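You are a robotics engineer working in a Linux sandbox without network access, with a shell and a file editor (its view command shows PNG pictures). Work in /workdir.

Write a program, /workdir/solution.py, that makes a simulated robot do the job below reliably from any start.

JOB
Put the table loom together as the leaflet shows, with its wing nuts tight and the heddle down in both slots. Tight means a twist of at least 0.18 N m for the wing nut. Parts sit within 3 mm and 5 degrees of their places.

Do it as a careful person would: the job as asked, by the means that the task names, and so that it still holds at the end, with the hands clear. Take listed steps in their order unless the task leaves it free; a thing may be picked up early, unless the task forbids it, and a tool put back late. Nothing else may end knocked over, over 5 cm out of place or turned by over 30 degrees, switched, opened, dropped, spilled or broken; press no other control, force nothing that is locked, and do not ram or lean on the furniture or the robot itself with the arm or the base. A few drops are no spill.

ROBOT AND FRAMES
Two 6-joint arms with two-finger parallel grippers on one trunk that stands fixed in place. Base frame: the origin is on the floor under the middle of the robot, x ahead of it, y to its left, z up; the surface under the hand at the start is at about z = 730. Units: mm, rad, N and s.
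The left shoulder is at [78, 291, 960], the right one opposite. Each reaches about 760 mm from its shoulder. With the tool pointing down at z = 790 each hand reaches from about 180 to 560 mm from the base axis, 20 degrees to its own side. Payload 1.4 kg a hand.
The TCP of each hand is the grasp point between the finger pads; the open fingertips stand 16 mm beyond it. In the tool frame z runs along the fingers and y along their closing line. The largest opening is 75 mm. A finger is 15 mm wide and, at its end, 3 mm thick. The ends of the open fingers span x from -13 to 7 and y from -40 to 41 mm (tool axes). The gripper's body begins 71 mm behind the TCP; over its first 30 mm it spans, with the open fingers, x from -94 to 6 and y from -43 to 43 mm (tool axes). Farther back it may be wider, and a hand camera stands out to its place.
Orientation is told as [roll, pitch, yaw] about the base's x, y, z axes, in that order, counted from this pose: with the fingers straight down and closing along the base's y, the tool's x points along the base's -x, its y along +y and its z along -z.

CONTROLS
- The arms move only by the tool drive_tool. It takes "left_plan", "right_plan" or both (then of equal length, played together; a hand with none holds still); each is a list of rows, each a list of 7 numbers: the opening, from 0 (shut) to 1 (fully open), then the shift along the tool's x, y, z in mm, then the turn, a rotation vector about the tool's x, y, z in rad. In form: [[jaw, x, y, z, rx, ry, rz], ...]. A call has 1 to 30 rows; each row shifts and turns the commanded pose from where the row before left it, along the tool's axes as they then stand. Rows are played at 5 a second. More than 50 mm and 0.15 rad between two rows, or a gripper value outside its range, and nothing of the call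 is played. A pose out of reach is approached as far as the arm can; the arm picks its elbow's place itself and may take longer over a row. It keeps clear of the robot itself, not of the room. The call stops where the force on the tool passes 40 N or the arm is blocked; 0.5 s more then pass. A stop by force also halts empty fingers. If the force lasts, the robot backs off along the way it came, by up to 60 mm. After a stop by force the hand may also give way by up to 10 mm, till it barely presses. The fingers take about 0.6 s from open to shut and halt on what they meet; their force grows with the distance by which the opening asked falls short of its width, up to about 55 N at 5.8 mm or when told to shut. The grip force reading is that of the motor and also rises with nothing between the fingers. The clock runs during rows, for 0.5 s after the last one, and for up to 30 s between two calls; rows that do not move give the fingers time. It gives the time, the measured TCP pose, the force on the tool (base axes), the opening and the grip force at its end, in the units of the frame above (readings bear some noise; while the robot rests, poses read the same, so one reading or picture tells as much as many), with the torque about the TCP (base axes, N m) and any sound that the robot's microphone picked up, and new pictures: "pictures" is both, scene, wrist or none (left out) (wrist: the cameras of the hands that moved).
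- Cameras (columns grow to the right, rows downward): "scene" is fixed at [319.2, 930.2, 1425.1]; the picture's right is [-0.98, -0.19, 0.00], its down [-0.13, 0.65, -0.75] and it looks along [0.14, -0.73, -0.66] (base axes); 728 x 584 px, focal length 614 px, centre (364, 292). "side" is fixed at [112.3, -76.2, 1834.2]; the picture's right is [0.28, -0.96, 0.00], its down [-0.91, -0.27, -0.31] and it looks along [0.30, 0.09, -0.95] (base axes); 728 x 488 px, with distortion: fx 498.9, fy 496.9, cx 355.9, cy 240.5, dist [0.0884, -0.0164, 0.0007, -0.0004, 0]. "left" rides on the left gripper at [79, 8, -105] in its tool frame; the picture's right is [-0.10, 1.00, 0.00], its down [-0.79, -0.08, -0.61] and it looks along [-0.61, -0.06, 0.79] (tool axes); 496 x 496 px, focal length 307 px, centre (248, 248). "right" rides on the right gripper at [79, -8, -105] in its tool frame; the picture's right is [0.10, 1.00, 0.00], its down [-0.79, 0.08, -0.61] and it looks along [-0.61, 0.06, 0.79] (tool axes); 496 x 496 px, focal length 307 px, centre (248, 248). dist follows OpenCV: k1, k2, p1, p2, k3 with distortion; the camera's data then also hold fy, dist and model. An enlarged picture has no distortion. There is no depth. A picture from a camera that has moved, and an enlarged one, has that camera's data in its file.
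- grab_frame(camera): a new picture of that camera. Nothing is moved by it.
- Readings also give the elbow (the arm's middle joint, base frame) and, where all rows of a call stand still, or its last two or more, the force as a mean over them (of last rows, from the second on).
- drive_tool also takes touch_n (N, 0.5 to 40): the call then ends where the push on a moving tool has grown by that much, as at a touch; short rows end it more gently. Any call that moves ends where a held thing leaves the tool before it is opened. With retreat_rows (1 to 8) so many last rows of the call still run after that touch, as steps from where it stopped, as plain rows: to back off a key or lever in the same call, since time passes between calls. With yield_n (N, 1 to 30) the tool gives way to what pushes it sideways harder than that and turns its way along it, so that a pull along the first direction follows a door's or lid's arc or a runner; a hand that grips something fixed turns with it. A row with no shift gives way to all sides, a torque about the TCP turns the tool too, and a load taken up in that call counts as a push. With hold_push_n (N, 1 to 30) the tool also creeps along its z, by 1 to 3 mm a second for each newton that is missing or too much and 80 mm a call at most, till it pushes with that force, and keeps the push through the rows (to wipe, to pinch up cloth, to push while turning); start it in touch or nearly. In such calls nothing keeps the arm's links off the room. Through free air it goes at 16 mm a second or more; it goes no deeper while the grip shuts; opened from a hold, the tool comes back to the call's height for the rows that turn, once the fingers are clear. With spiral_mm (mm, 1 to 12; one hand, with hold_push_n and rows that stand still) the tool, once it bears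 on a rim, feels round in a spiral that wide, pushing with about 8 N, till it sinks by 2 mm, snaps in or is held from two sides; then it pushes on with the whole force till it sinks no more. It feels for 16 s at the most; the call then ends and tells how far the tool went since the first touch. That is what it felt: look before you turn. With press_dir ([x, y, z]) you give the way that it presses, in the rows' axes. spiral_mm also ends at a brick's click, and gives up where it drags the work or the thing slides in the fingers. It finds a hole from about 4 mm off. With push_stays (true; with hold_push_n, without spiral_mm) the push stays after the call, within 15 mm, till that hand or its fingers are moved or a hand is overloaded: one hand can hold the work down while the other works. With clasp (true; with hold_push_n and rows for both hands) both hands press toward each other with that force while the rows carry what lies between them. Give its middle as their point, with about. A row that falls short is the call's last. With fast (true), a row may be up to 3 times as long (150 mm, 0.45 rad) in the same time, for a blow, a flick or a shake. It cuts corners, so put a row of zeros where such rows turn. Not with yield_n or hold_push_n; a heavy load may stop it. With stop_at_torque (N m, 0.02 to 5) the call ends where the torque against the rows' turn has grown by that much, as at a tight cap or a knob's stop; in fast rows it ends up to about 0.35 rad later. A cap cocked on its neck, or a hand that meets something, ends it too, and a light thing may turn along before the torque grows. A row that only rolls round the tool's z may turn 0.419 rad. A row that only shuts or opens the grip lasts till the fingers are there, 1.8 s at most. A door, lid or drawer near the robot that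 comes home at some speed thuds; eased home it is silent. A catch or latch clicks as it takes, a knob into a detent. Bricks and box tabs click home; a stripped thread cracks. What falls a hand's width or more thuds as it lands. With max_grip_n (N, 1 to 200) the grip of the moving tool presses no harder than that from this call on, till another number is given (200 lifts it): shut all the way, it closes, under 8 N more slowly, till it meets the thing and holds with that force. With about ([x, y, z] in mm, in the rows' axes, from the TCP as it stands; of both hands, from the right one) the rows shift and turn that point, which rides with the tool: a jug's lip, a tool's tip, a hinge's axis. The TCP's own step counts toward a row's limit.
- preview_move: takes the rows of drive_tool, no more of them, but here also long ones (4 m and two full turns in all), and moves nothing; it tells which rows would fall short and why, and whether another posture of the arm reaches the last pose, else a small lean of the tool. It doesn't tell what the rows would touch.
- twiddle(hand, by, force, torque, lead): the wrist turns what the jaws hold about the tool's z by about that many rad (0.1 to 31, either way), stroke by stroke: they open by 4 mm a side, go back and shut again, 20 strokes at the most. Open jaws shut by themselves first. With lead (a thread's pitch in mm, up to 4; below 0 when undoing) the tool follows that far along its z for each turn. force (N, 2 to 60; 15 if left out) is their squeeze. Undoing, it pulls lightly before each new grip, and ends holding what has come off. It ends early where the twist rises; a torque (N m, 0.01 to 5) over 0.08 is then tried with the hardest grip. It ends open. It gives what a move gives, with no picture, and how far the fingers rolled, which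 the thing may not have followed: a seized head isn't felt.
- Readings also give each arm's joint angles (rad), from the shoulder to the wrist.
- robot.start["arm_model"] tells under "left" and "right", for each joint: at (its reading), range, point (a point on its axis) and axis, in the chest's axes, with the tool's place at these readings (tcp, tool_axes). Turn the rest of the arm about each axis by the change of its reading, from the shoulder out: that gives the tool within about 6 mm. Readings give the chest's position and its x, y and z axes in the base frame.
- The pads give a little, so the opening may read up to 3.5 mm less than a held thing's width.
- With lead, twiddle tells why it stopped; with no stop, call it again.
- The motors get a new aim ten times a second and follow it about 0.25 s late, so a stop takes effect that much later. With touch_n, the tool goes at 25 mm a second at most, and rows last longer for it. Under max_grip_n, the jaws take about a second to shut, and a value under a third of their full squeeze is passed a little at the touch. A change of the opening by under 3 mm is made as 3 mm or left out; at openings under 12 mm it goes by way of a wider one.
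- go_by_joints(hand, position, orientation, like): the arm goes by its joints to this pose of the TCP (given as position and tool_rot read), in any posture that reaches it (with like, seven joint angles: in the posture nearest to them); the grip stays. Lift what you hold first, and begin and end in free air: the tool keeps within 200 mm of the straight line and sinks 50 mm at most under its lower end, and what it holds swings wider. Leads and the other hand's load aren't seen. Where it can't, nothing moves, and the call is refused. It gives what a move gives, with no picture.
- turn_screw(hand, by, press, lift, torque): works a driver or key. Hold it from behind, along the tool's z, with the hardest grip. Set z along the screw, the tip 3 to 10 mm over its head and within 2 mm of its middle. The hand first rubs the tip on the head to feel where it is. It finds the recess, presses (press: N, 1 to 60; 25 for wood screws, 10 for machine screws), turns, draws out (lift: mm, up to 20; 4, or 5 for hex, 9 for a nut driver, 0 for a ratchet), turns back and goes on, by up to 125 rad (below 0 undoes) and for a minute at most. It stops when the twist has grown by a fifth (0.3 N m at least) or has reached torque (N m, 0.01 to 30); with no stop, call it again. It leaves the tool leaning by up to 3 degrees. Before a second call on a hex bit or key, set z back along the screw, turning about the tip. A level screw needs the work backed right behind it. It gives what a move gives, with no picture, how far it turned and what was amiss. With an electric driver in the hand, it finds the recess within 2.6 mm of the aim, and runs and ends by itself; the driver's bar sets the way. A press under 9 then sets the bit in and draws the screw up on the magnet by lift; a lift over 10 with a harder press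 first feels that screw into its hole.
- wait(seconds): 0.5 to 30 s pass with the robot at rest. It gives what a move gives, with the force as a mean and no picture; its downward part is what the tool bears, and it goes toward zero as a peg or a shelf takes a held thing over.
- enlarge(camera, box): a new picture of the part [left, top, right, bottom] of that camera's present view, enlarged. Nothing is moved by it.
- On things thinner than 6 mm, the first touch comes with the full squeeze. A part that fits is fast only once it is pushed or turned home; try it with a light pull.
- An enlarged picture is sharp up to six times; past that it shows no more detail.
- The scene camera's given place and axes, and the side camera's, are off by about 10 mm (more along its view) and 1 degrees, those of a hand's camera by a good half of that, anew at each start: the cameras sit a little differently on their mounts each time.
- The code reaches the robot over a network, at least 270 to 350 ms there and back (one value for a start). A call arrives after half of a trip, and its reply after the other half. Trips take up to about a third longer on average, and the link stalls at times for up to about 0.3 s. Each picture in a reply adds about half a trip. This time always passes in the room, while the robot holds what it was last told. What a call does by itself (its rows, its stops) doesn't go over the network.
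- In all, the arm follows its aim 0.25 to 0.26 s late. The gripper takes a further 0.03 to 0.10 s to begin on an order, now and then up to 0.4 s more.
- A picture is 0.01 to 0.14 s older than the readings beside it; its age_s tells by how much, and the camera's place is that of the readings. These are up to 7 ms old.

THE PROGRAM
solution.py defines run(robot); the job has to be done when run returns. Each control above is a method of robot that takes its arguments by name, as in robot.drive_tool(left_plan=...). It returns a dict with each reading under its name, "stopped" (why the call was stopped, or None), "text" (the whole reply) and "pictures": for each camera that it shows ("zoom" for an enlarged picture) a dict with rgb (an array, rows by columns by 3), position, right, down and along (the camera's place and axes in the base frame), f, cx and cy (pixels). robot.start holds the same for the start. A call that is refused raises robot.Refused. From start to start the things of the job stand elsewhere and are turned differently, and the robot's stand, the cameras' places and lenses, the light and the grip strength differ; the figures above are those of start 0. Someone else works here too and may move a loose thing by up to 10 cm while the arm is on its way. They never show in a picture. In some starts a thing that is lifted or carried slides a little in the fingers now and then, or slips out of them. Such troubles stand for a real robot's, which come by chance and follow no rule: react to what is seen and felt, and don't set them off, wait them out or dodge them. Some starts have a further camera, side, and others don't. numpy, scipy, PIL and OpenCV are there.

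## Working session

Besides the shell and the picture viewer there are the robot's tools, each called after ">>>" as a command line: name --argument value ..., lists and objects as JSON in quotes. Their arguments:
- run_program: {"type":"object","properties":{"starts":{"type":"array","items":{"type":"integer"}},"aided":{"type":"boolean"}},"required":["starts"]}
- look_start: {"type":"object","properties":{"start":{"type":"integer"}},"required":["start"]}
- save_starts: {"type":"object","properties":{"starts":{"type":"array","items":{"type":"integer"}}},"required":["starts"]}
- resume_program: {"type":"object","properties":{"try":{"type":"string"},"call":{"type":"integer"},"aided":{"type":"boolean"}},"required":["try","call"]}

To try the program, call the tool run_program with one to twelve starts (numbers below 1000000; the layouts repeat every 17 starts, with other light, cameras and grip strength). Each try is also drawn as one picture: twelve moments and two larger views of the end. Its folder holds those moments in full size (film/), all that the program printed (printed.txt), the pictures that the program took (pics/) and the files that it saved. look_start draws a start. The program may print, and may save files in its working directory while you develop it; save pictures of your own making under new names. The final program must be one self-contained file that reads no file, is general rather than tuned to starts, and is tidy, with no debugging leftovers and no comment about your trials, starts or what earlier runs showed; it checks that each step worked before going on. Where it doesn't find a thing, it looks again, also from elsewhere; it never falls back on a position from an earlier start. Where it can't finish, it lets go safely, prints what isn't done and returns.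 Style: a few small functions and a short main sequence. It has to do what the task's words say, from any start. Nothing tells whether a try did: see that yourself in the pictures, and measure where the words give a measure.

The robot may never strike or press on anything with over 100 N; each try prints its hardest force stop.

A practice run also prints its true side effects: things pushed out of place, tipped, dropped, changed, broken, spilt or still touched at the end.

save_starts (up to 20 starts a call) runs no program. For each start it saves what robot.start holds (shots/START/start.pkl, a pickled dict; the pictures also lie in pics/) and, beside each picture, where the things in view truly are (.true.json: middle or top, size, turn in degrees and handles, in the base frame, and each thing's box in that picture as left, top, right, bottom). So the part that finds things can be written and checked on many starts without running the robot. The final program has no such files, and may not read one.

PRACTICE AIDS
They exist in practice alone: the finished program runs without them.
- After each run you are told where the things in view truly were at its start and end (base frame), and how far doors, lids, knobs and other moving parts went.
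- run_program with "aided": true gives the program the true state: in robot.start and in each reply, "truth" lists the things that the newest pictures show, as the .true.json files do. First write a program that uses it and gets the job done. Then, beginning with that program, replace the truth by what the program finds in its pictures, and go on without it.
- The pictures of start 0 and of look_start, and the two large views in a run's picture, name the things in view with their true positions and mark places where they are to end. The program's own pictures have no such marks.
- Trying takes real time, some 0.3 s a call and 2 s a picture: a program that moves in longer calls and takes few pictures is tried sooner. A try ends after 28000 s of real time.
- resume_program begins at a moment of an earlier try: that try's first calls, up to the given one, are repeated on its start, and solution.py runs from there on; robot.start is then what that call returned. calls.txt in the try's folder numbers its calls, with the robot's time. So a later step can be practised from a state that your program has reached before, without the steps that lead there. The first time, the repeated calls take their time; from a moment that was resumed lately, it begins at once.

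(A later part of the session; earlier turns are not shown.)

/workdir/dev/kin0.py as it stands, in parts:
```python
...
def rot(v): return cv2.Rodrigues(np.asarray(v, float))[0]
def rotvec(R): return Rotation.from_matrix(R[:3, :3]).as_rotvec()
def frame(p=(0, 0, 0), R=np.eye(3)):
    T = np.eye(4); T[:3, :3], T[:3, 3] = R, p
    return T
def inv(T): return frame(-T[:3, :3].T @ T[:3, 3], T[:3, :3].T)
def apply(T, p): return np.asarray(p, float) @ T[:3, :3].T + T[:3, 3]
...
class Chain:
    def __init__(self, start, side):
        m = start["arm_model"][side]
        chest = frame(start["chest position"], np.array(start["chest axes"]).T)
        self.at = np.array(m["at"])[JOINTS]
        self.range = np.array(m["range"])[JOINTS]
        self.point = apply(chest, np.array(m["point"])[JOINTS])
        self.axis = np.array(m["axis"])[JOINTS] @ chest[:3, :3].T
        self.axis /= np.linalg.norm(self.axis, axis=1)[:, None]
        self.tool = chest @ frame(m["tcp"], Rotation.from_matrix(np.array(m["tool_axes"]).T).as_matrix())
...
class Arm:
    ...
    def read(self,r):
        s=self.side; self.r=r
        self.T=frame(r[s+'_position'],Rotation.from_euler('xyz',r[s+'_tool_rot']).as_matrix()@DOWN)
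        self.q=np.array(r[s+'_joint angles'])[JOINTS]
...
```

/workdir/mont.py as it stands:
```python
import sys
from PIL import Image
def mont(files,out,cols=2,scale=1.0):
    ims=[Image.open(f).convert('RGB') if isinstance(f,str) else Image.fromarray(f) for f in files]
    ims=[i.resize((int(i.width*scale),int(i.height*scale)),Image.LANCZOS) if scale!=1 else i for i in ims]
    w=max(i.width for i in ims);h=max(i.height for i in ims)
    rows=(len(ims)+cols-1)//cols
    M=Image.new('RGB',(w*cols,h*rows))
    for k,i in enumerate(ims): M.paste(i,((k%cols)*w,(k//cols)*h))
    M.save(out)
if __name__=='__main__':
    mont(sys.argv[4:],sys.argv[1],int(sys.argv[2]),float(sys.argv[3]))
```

>>> run_program --starts '[15]' --aided true

```text
start 15: the program ran to its end; ended at 261 s after 108 calls; force stops 0; side effects: none; picture: runs/006_start15/film.png
truly, at the start (base frame, mm): loom bed middle [370.0, 89.0, 770.0], turned -90.0 degrees; frame riser middle [273.0, -96.0, 737.0], turned -165.0 degrees; frame riser middle [347.0, -183.0, 737.0], turned -114.0 degrees; frame riser middle [438.0, -367.0, 737.0], turned 69.0 degrees; frame riser middle [411.0, -207.0, 737.0], turned 169.0 degrees; side rail middle [352.0, 393.0, 746.0], turned -88.0 degrees; side rail middle [313.0, 493.0, 746.0], turned -91.0 degrees; warp beam middle [361.0, 267.0, 741.0], turned 0.0 degrees; warp beam middle [337.0, 330.0, 741.0], turned -7.0 degrees; heddle block middle [275.0, -285.0, 751.0], turned -36.0 degrees; heddle block middle [222.0, -25.0, 751.0], turned 24.0 degrees; rigid heddle middle [536.0, 145.0, 772.0], turned -80.0 degrees; wound shuttle middle [542.0, -187.0, 739.0], turned -55.0 degrees; wing nut middle [302.0, -401.0, 739.0], turned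 -78.0 degrees; wing nut middle [417.0, -144.0, 739.0], turned -72.0 degrees; wing nut middle [366.0, -125.0, 739.0], turned -117.0 degrees
truly, at the end (base frame, mm): loom bed middle [370.0, 89.0, 770.0], turned -90.0 degrees; frame riser middle [273.0, -96.0, 737.0], turned -165.0 degrees; frame riser middle [347.0, -183.0, 737.0], turned -114.0 degrees; frame riser middle [438.0, -367.0, 737.0], turned 69.0 degrees; frame riser middle [411.0, -207.0, 737.0], turned 169.0 degrees; side rail middle [352.0, 393.0, 746.0], turned -88.0 degrees; side rail middle [313.0, 493.0, 746.0], turned -91.0 degrees; warp beam middle [361.0, 267.0, 741.0], turned 0.0 degrees; warp beam middle [337.0, 330.0, 741.0], turned -7.0 degrees; heddle block middle [275.0, -285.0, 751.0], turned -36.0 degrees; heddle block middle [222.0, -25.0, 751.0], turned 24.0 degrees; rigid heddle middle [536.0, 145.0, 772.0], turned -80.0 degrees; wound shuttle middle [542.0, -187.0, 739.0], turned -55.0 degrees; wing nut middle [302.0, -401.0, 739.0], turned -78.0 degrees; wing nut middle [417.0, -144.0, 739.0], turned -72.0 degrees; wing nut middle [366.0, -125.0, 739.0], turned -117.0 degrees
```

```bash
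cd /workdir; python3 - <<'EOF'
import pickle,glob
from mont import mont
f=sorted(glob.glob('runs/*_start15/log.pkl'))[-1]; print(f)
L=pickle.load(open(f,'rb'))['log']
print([(i,l['tag']) for i,l in enumerate(L) if 'full' not in l['tag']])
mont([l['pic']['rgb'] for l in L if l['tag']=='hand'],'tmp/a.png',2,1.0)
mont([l['pic']['rgb'] for l in L if l['tag'] in('frame riser','heddle block','wing nut')],'tmp/b.png',4,0.85)
mont([l['pic']['rgb'] for l in L if l['tag'] in('side rail','warp beam','rigid heddle','wound shuttle')],'tmp/c.png',4,0.85)
EOF
```

```text
runs/006_start15/log.pkl
[(0, 'all'), (1, 'all'), (2, 'hand'), (3, 'hand'), (4, 'hand'), (5, 'hand'), (6, 'hand'), (7, 'hand'), (8, 'fing'), (9, 'fingz'), (10, 'fing'), (11, 'fingz'), (12, 'fing'), (13, 'fingz'), (14, 'fing'), (15, 'fingz'), (16, 'fing'), (17, 'fingz'), (18, 'fing'), (19, 'fingz'), (20, 'fing'), (21, 'fingz'), (22, 'fing'), (23, 'fingz'), (25, 'frame riser'), (27, 'frame riser'), (29, 'frame riser'), (31, 'frame riser'), (33, 'frame riser'), (35, 'side rail'), (37, 'side rail'), (39, 'side rail'), (41, 'side rail'), (43, 'side rail'), (45, 'warp beam'), (47, 'warp beam'), (49, 'warp beam'), (51, 'warp beam'), (53, 'warp beam'), (55, 'heddle block'), (57, 'heddle block'), (59, 'heddle block'), (61, 'heddle block'), (63, 'heddle block'), (65, 'rigid heddle'), (67, 'rigid heddle'), (69, 'rigid heddle'), (71, 'wound shuttle'), (73, 'wound shuttle'), (75, 'wound shuttle'), (77, 'wing nut'), (79, 'wing nut'), (81, 'wing nut'), (83, 'wing nut'), (85, 'wing nut')]
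```

View /workdir/tmp/a.png

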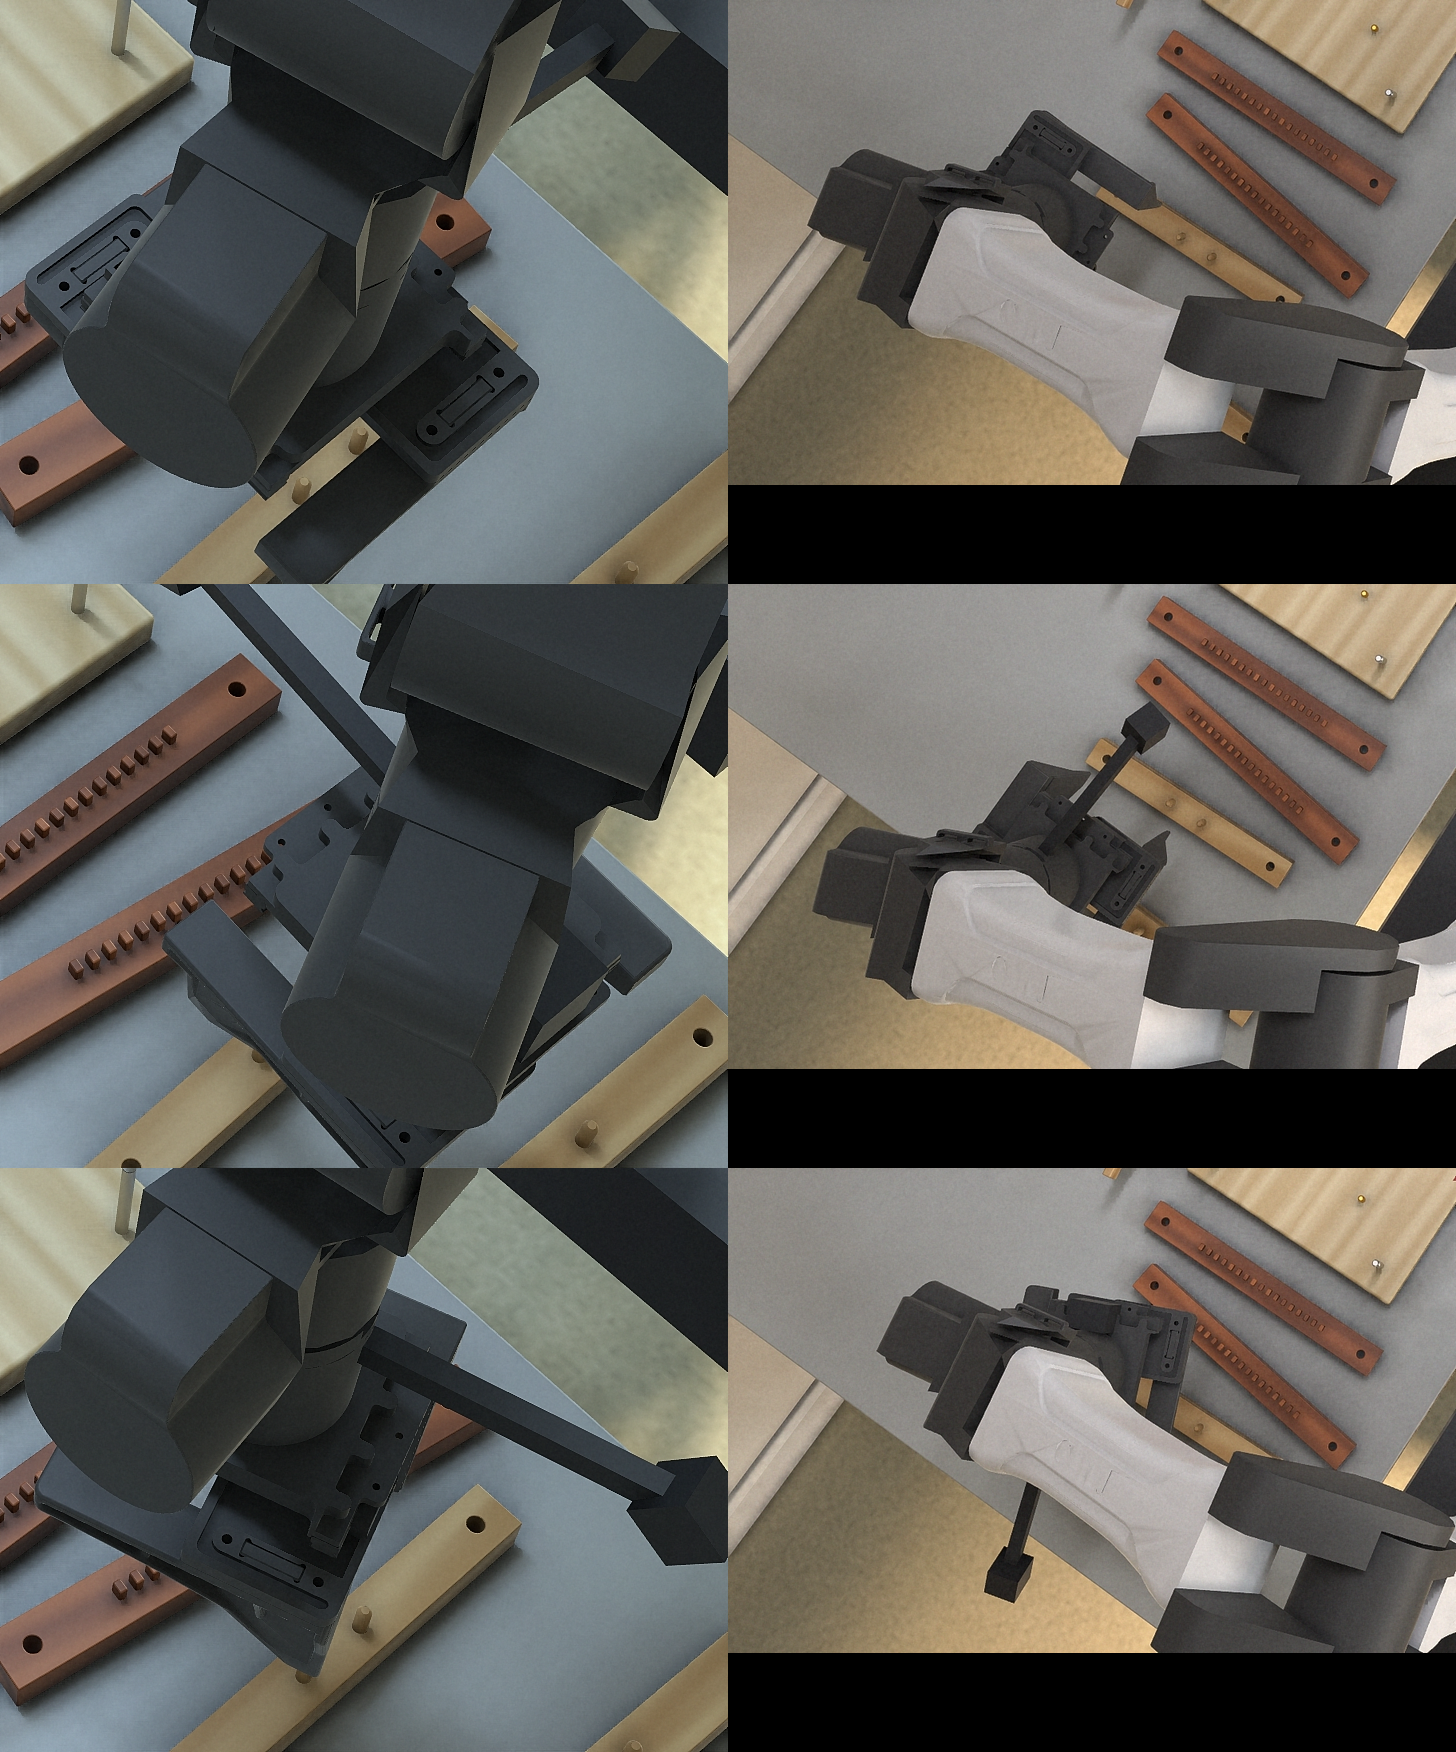

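View /workdir/tmp/b.png

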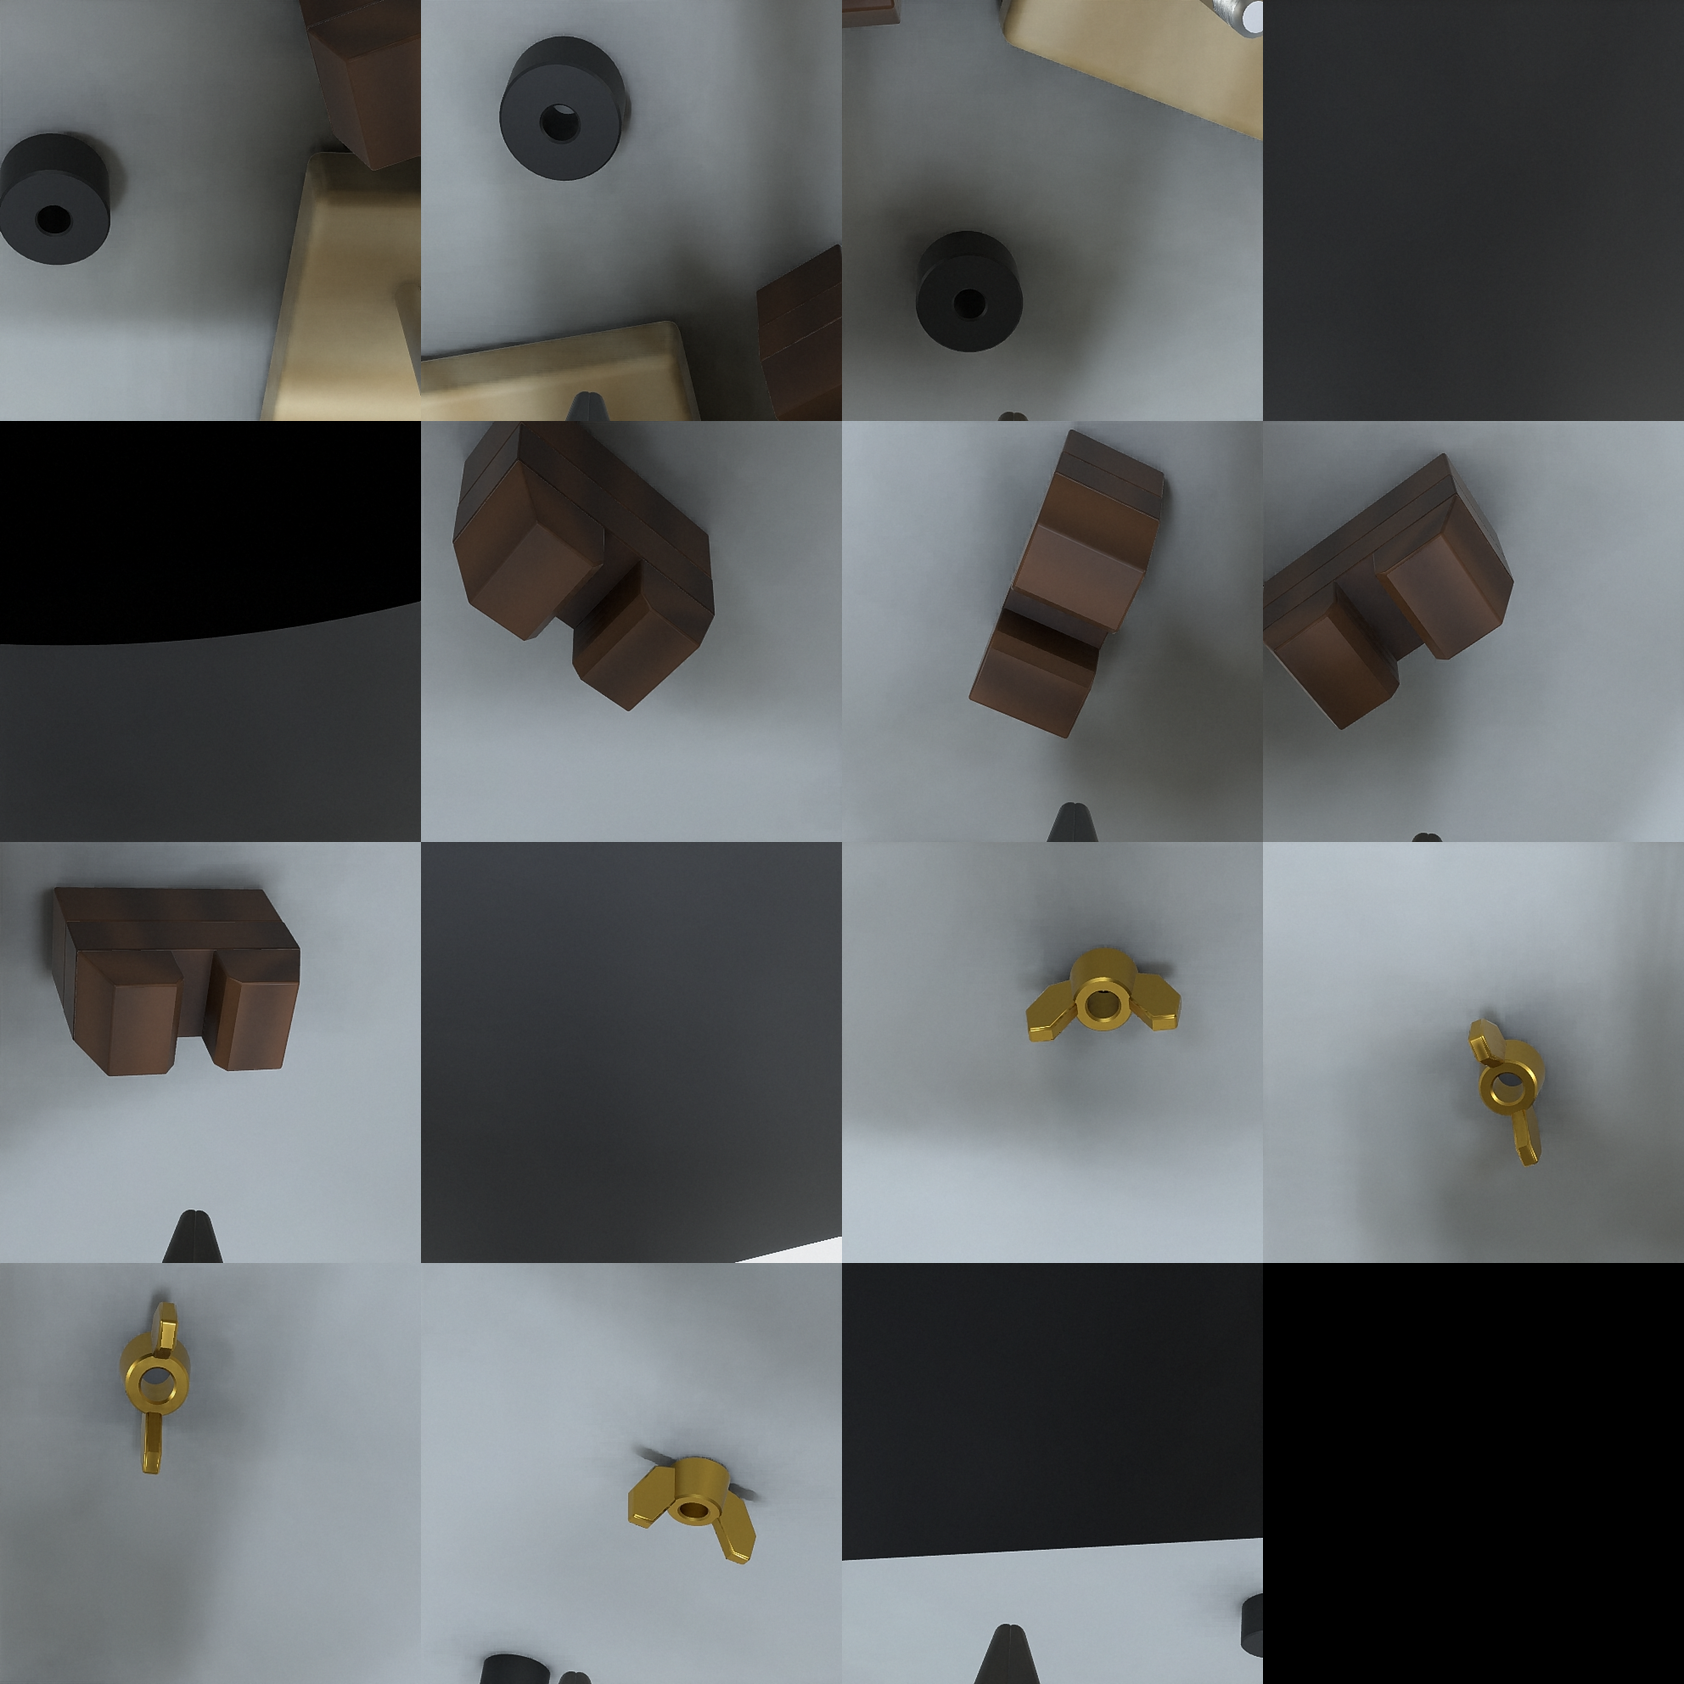

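View /workdir/tmp/c.png

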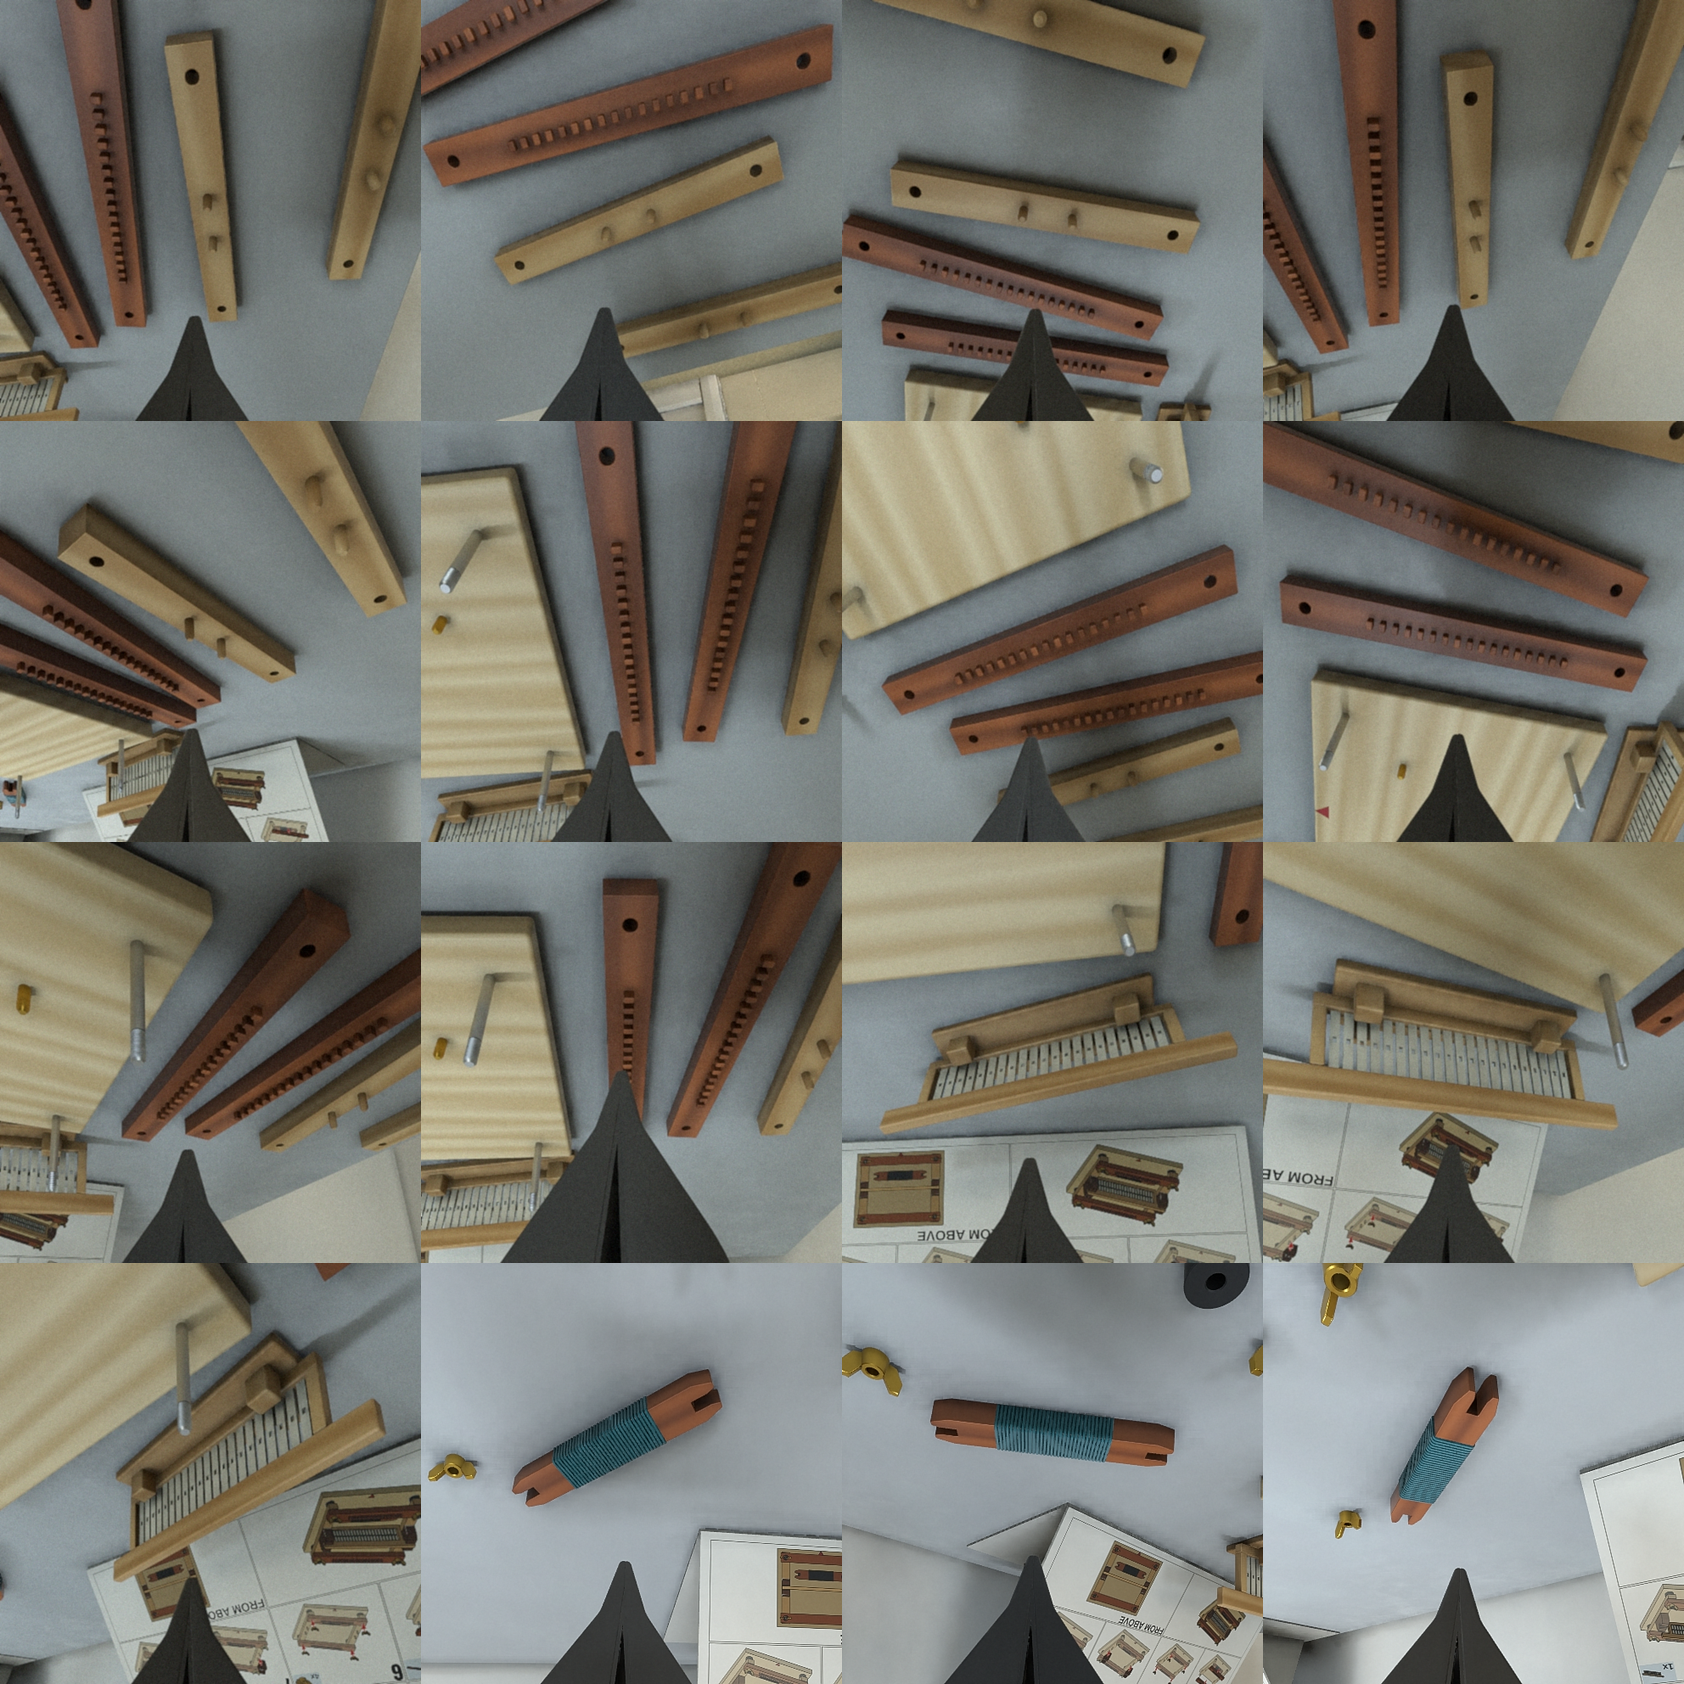

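```bash
cd /workdir/dev; cat > vis0.py <<'EOF'
from scipy.spatial import ConvexHull
def box(x, y, z, r=0.0):
    """Corners of a box given by three ranges; r rounds its edges."""
    c = np.array([(a, b, d) for a in x for b in y for d in z], float)
    if not r: return c
    s = np.sign(c - c.mean(0))
    return c - s * 0.3 * r
def prism(outline, axis, span):
    return np.array([np.insert(np.array(p, float), axis, s) for p in outline for s in span])
def lathe(profile, at=(0, 0), n=20):
    a = np.arange(n) * 2 * np.pi / n
    return np.array([(at[0] + r * np.cos(t), at[1] + r * np.sin(t), z) for r, z in profile for t in a])
def solid_edges(points, step):
    hull = ConvexHull(points); eq = hull.equations; out = []
    for i, (tri, near) in enumerate(zip(hull.simplices, hull.neighbors)):
        for k, j in enumerate(near):
            if j > i and eq[i, :3] @ eq[j, :3] < 0.9999:
                a, b = points[np.delete(tri, k)]
                length = np.linalg.norm(b - a); n = max(1, round(length / step))
                out += [np.r_[a + (b - a) * (t + 0.5) / n, (b - a) / length, eq[i, :3], eq[j, :3], min(1, length / step)] for t in range(n)]
    return np.unique(eq.round(4), axis=0), np.array(out)
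class Shape:
    def __init__(self, solids, holes=(), step=3.0, plain=()):
        made = [solid_edges(s, step) for s in list(solids) + list(plain)]
        self.planes = [m[0] for m in made]
        self.corners = list(solids) + list(plain)
        rows = [m[1] for m in made[:len(solids)]]
        for k, e in enumerate(rows):
            for j, P in enumerate(self.planes):
                if j != k:
                    depth = (e[:, :3] @ P[:, :3].T + P[:, 3])
                    inside = depth.max(1) < 0.02
                    flush = ((np.abs(depth) < 0.02) & ((e[:, 6:9] @ P[:, :3].T > 0.9) | (e[:, 9:12] @ P[:, :3].T > 0.9))).any(1)
                    e = e[~(inside & (flush | (depth.max(1) < -0.02)))]
            rows[k] = e
        for x, y, z, r in holes:
            a = np.arange(16) * np.pi / 8; c, s, o = np.cos(a), np.sin(a), np.zeros(16)
            rows.append(np.c_[x + r * c, y + r * s, z + o, -s, c, o, o, o, o + 1, o, o, o - 1, o + 1])
        e = np.vstack(rows)
        self.p, self.t, self.n1, self.n2, self.w = e[:, :3], e[:, 3:6], e[:, 6:9], e[:, 9:12], e[:, 12]
        self.sharp = (self.n1 * self.n2).sum(1) < 0.8
    def hides(self, eye, p, margin=0.0):
        d = p - eye; hit = np.zeros(len(p), bool); end = 1 - 1.0 / np.linalg.norm(d, axis=1)
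        for P in self.planes:
            den = d @ P[:, :3].T; num = margin - (P[:, :3] @ eye + P[:, 3])
            t = num / np.where(np.abs(den) < 1e-9, 1e-9, den)
            enter = np.where(den < 0, t, 0).max(1); leave = np.where(den >= 0, t, np.inf).min(1)
            hit |= enter < np.minimum(leave - 1e-3, end)
        return hit
class View:
    def __init__(self, pic, pose):
        self.pose, self.f, self.c = pose, pic['f'], np.array([pic['cx'], pic['cy']]) - 0.5
        self.rgb = pic['rgb']; self.size = np.array(self.rgb.shape[1::-1])
        img = cv2.GaussianBlur(self.rgb.astype(np.float32), (0, 0), 0.9)
        self.level = cv2.GaussianBlur(img.mean(2), (0, 0), 2.5) + 12
        self.gx = cv2.Sobel(img, cv2.CV_32F, 1, 0, scale=0.125); self.gy = cv2.Sobel(img, cv2.CV_32F, 0, 1, scale=0.125)
        self.maps = {}
    def project(self, p):
        c = apply(inv(self.pose), p)
        return c[..., :2] / np.maximum(c[..., 2:], 1e-3) * self.f + self.c
    def edge_maps(self, blur):
        if blur not in self.maps:
            out = []
            for a in np.arange(8) * np.pi / 8:
                n = np.linalg.norm(self.gx * np.float32(np.cos(a)) + self.gy * np.float32(np.sin(a)), axis=2)
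                out.append(n)
            out = np.array(out); g = np.maximum(out - 1.5 * np.roll(out, 4, 0), 0) / self.level
            g = g * g / (g * g + 0.05 ** 2)
            k = np.ones((2 * blur + 1,) * 2, np.uint8)
            self.maps[blur] = np.array([np.pad(cv2.GaussianBlur(cv2.dilate(m, k), (0, 0), blur * 0.7 + 0.3), 1, constant_values=0.2) for m in g])
        return self.maps[blur]
def pic_pose(p):
    return frame(p['position'], Rotation.from_matrix(np.array([p['right'], p['down'], p['along']]).T).as_matrix())
def twist(d): return frame(d[:3], rot(d[3:]))
def untwist(T): return np.r_[T[:3, 3], rotvec(T)]
def outline(view, shape, T, others):
    eye = apply(inv(T), view.pose[:3, 3]); d = eye - shape.p
    f1, f2 = (d * shape.n1).sum(1) > 0, (d * shape.n2).sum(1) > 0
    u = view.project(apply(T, shape.p))
    i = np.flatnonzero(((f1 != f2) | (f1 & shape.sharp)) & (u > 3).all(1) & (u < view.size - 4).all(1))
    i = i[~shape.hides(eye, shape.p[i])]
    for s, X, margin in others:
        i = i[~s.hides(apply(inv(X), view.pose[:3, 3]), apply(inv(X) @ T, shape.p[i]), margin)]
    return i, shape.w[i] * np.where(f1 != f2, 1.0, 0.5)[i]
def image_motion(view, shape, T, i, pivot):
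    p = apply(T, shape.p[i]); u = view.project(p)
    t = view.project(p + 0.1 * shape.t[i] @ T[:3, :3].T) - u
    t /= np.linalg.norm(t, axis=1)[:, None] + 1e-12
    local = apply(inv(pivot), p); eps = np.array([1e-2] * 3 + [1e-4] * 3)
    J = np.stack([(view.project(apply(pivot @ twist(e), local)) - u) / e.sum() for e in np.diag(eps)], 2)
    return u, np.c_[-t[:, 1], t[:, 0]], J
def find_edges(view, u, n, reach):
    s = np.arange(-int(2.5 * reach) - 2, int(2.5 * reach) + 3)
    at = (u[:, None] + s[:, None] * n[:, None]).astype(np.float32)
    gx, gy, level = (cv2.remap(m, at, None, cv2.INTER_CUBIC) for m in (view.gx, view.gy, view.level))
    nx, ny = n[:, 0, None, None], n[:, 1, None, None]
    g = np.linalg.norm(gx * nx + gy * ny, axis=2); across = np.linalg.norm(gy * nx - gx * ny, axis=2)
    a, b, c = g[:, :-2], g[:, 1:-1], g[:, 2:]
    off = s[1:-1] + 0.5 * (a - c) / np.minimum(a - 2 * b + c, -1e-6)
    strength = np.maximum(b - across[:, 1:-1], 0) / np.maximum(level[:, 1:-1], 12) * ((b >= a) & (b > c))
    w = strength ** 2 / (strength ** 2 + 0.04 ** 2)
    best = (w * np.sqrt(strength) / (1 + (off / reach) ** 2)).argmax(1); r = np.arange(len(u))
    return np.where(w[r, best] > 0, off[r, best], 0), w[r, best]
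def coarse(views, shape, T, sigma, pivot, others):
    rng = np.random.default_rng(0); data = []
    for v in views:
        i, w = outline(v, shape, T, others); k = rng.permutation(len(i))[:250]
        if len(k):
            u, n, J = image_motion(v, shape, T, i[k], pivot)
            data.append((v, u, np.round(np.arctan2(n[:, 1], n[:, 0]) * 8 / np.pi).astype(int) % 8, J, w[k]))
    if not data: return T
    d = rng.normal(size=(2500, 6)); d[0] = 0
    J = np.vstack([x[3].reshape(-1, 6) for x in data]) * sigma; H = J.T @ J / len(J)
    for blur in (4, 4, 2, 1):
        score = -0.004 * (d * d).sum(1)
        for v, u, k, J, w in data:
            at = np.clip(np.rint(u + (J.reshape(-1, 6) @ (d * sigma).T).T.reshape(len(d), -1, 2)).astype(int) + 1, 0, v.size + 1)
            score += v.edge_maps(blur)[k, at[..., 1], at[..., 0]] @ w / w.sum() / len(data)
        top = d[np.argsort(-score)[:20]]
        L = np.linalg.cholesky(np.linalg.inv(H * 6 / (1.2 * blur) ** 2 + 4 * np.eye(6)))
        d = np.vstack([top, np.repeat(top, 50, 0) + rng.normal(size=(1000, 6)) @ L.T])
    return pivot @ twist(top[0] * sigma) @ inv(pivot) @ T
def fit(views, shape, T0, sigma, pivot=None, others=(), search=True, reaches=(5, 4, 3, 2, 2, 1.5, 1.2, 1, 1)):
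    pivot = T0 if pivot is None else pivot; sigma = np.asarray(sigma, float)
    T = coarse(views, shape, T0, sigma, pivot, others) if search else T0
    for it, reach in enumerate(reaches):
        if it % 3 == 0: seen = [outline(v, shape, T, others) for v in views]
        H = np.diag(sigma ** -2); g = -H @ untwist(inv(pivot) @ T @ inv(T0) @ pivot); hit = total = 1e-9; res = []
        for v, (i, w0) in zip(views, seen):
            if len(i):
                u, n, J = image_motion(v, shape, T, i, pivot); J = np.einsum('ij,ijk->ik', n, J)
                off, w = find_edges(v, u, n, reach)
                w = w * w0 / (1 + (off / reach) ** 2) ** 2
                H = H + (J.T * w) @ J / reach ** 2; g = g + (J.T * w) @ off / reach ** 2
                hit += w.sum(); total += w0.sum(); res.append((u, n, off, w, i))
        T = pivot @ twist(np.linalg.solve(H, g)) @ inv(pivot) @ T
    return T, dict(quality=hit / total if total > 1 else 0, count=total, H=H, res=res)
def draw(view, items, others=(), scale=1):
    img = cv2.resize(view.rgb, None, fx=scale, fy=scale, interpolation=cv2.INTER_CUBIC)
    for k, (shape, T) in enumerate(items):
        i, w = outline(view, shape, T, others)
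        for u in (view.project(apply(T, shape.p[i])) + 0.5) * scale - 0.5:
            cv2.circle(img, tuple(np.rint(u * 8).astype(int)), 7, [(0, 255, 0), (255, 0, 255), (0, 255, 255)][k % 3], -1, cv2.LINE_AA, 3)
    return img
EOF
cat > geo.py <<'EOF'
exec(open('/workdir/dev/kin0.py').read()); exec(open('/workdir/dev/vis0.py').read())
import sys; sys.path.insert(0,'/workdir')
from mont import mont
def bed(H=14,bx=105,by=85,br=3,top=79,tip=1.8,cone=2.5,px=65,py=-40,pr=3,ph=12,r=2,W=130,D=110):
    s=[box((-W,W),(-D,D),(0,H),r)]
    s+=[lathe([(br,H-1),(br,top-cone),(tip,top)],(a*bx,b*by),16) for a in(-1,1) for b in(-1,1)]
    s+=[lathe([(pr,H-1),(pr,H+ph-2.5),(pr-1.3,H+ph)],(a*px,py),12) for a in(-1,1)]
    return Shape(s,step=4)
EOF
cat > g1.py <<'EOF'
exec(open('/workdir/dev/geo.py').read())
D=pickle.load(open('/workdir/runs/005_start15/log.pkl','rb'))
b=D['bed']; T0=frame([*b['centre'][:2],730],rot([0,0,np.radians(b['yaw'])]))
S=bed(); ims=[]
for l in D['log'][:3]+D['log'][22:25]:
    v=View(l['pic'],pic_pose(l['pic'])); t=time.time()
    T,info=fit([v],S,T0,[8,8,8,.04,.04,.04],pivot=l['T'])
    print(untwist(inv(l['T'])@T@inv(T0)@l['T'])*[1,1,1,57,57,57],info['quality'],info['count'],time.time()-t)
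    ims.append(draw(v,[(S,T)]))
mont(ims,'/workdir/tmp/a.png',3)
EOF
python3 g1.py
```

```text
[-6.77 -9.52 -9.68  0.48 -0.45 -0.32] 0.5547064037648795 434.28171478479277 0.1949315071105957
[-8.15 -8.12 -8.76  0.26 -0.62 -0.4 ] 0.5242151941602411 418.7817147847927 0.15678143501281738
[-2.63 -7.27 -9.08  0.09  0.33 -0.03] 0.5127243875912931 383.25487732932015 0.1540687084197998
[ 11.08 -12.62  -0.61  -5.37   1.56  -1.89] 0.47980800318588535 430.43097011991506 0.15911245346069336
[  5.01 -20.88  -3.02  -1.72   3.83  -0.98] 0.36145328134985427 398.1360939756508 0.15504217147827148
[  7.69 -18.33   0.32  -3.46   4.52  -0.85] 0.5424470553895578 428.2817147847927 0.1591181755065918
```

View /workdir/tmp/a.png

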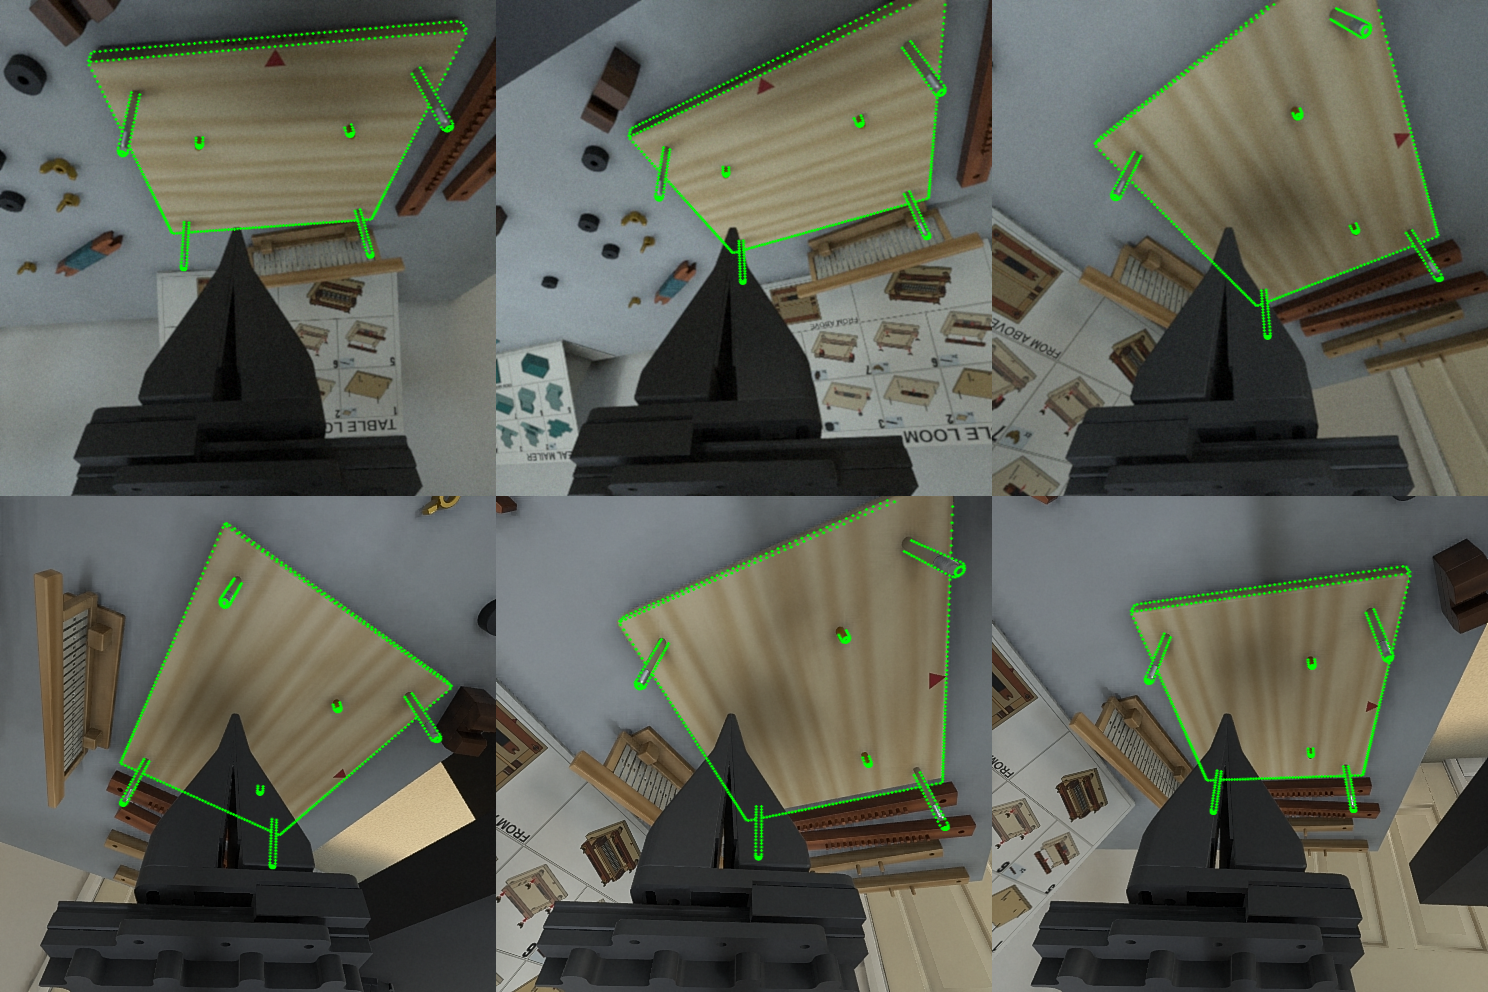

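```bash
cd /workdir/dev; cat > g2.py <<'EOF'
exec(open('/workdir/dev/geo.py').read())
L=pickle.load(open('/workdir/runs/006_start15/log.pkl','rb'))['log']
ims=[]
for i in (16,18,22):
    l=L[i]; print(l['gap'], inv(l['T'])@pic_pose(l['pic']) if i==16 else '')
    im=(255*(l['pic']['rgb']/255.)**0.55).astype(np.uint8)[200:450]
    im=cv2.resize(im,None,fx=3,fy=3,interpolation=cv2.INTER_CUBIC)
    ims.append(im[:, :])
mont(ims[:2],'/workdir/tmp/a.png',1)
P=pickle.load(open('/workdir/runs/006_start15/log.pkl','rb'))
mont([(255*(L[i]['pic']['rgb']/255.)**0.6).astype(np.uint8) for i in (17,21)],'/workdir/tmp/b.png',2,1.5)
EOF
python3 g2.py
```

```text
74.9 [[   0.1    -0.79   -0.61   78.92]
 [   1.      0.08    0.06   -8.16]
 [   0.     -0.61    0.79 -104.52]
 [   0.      0.      0.      1.  ]]
44.8 
0.0 
```

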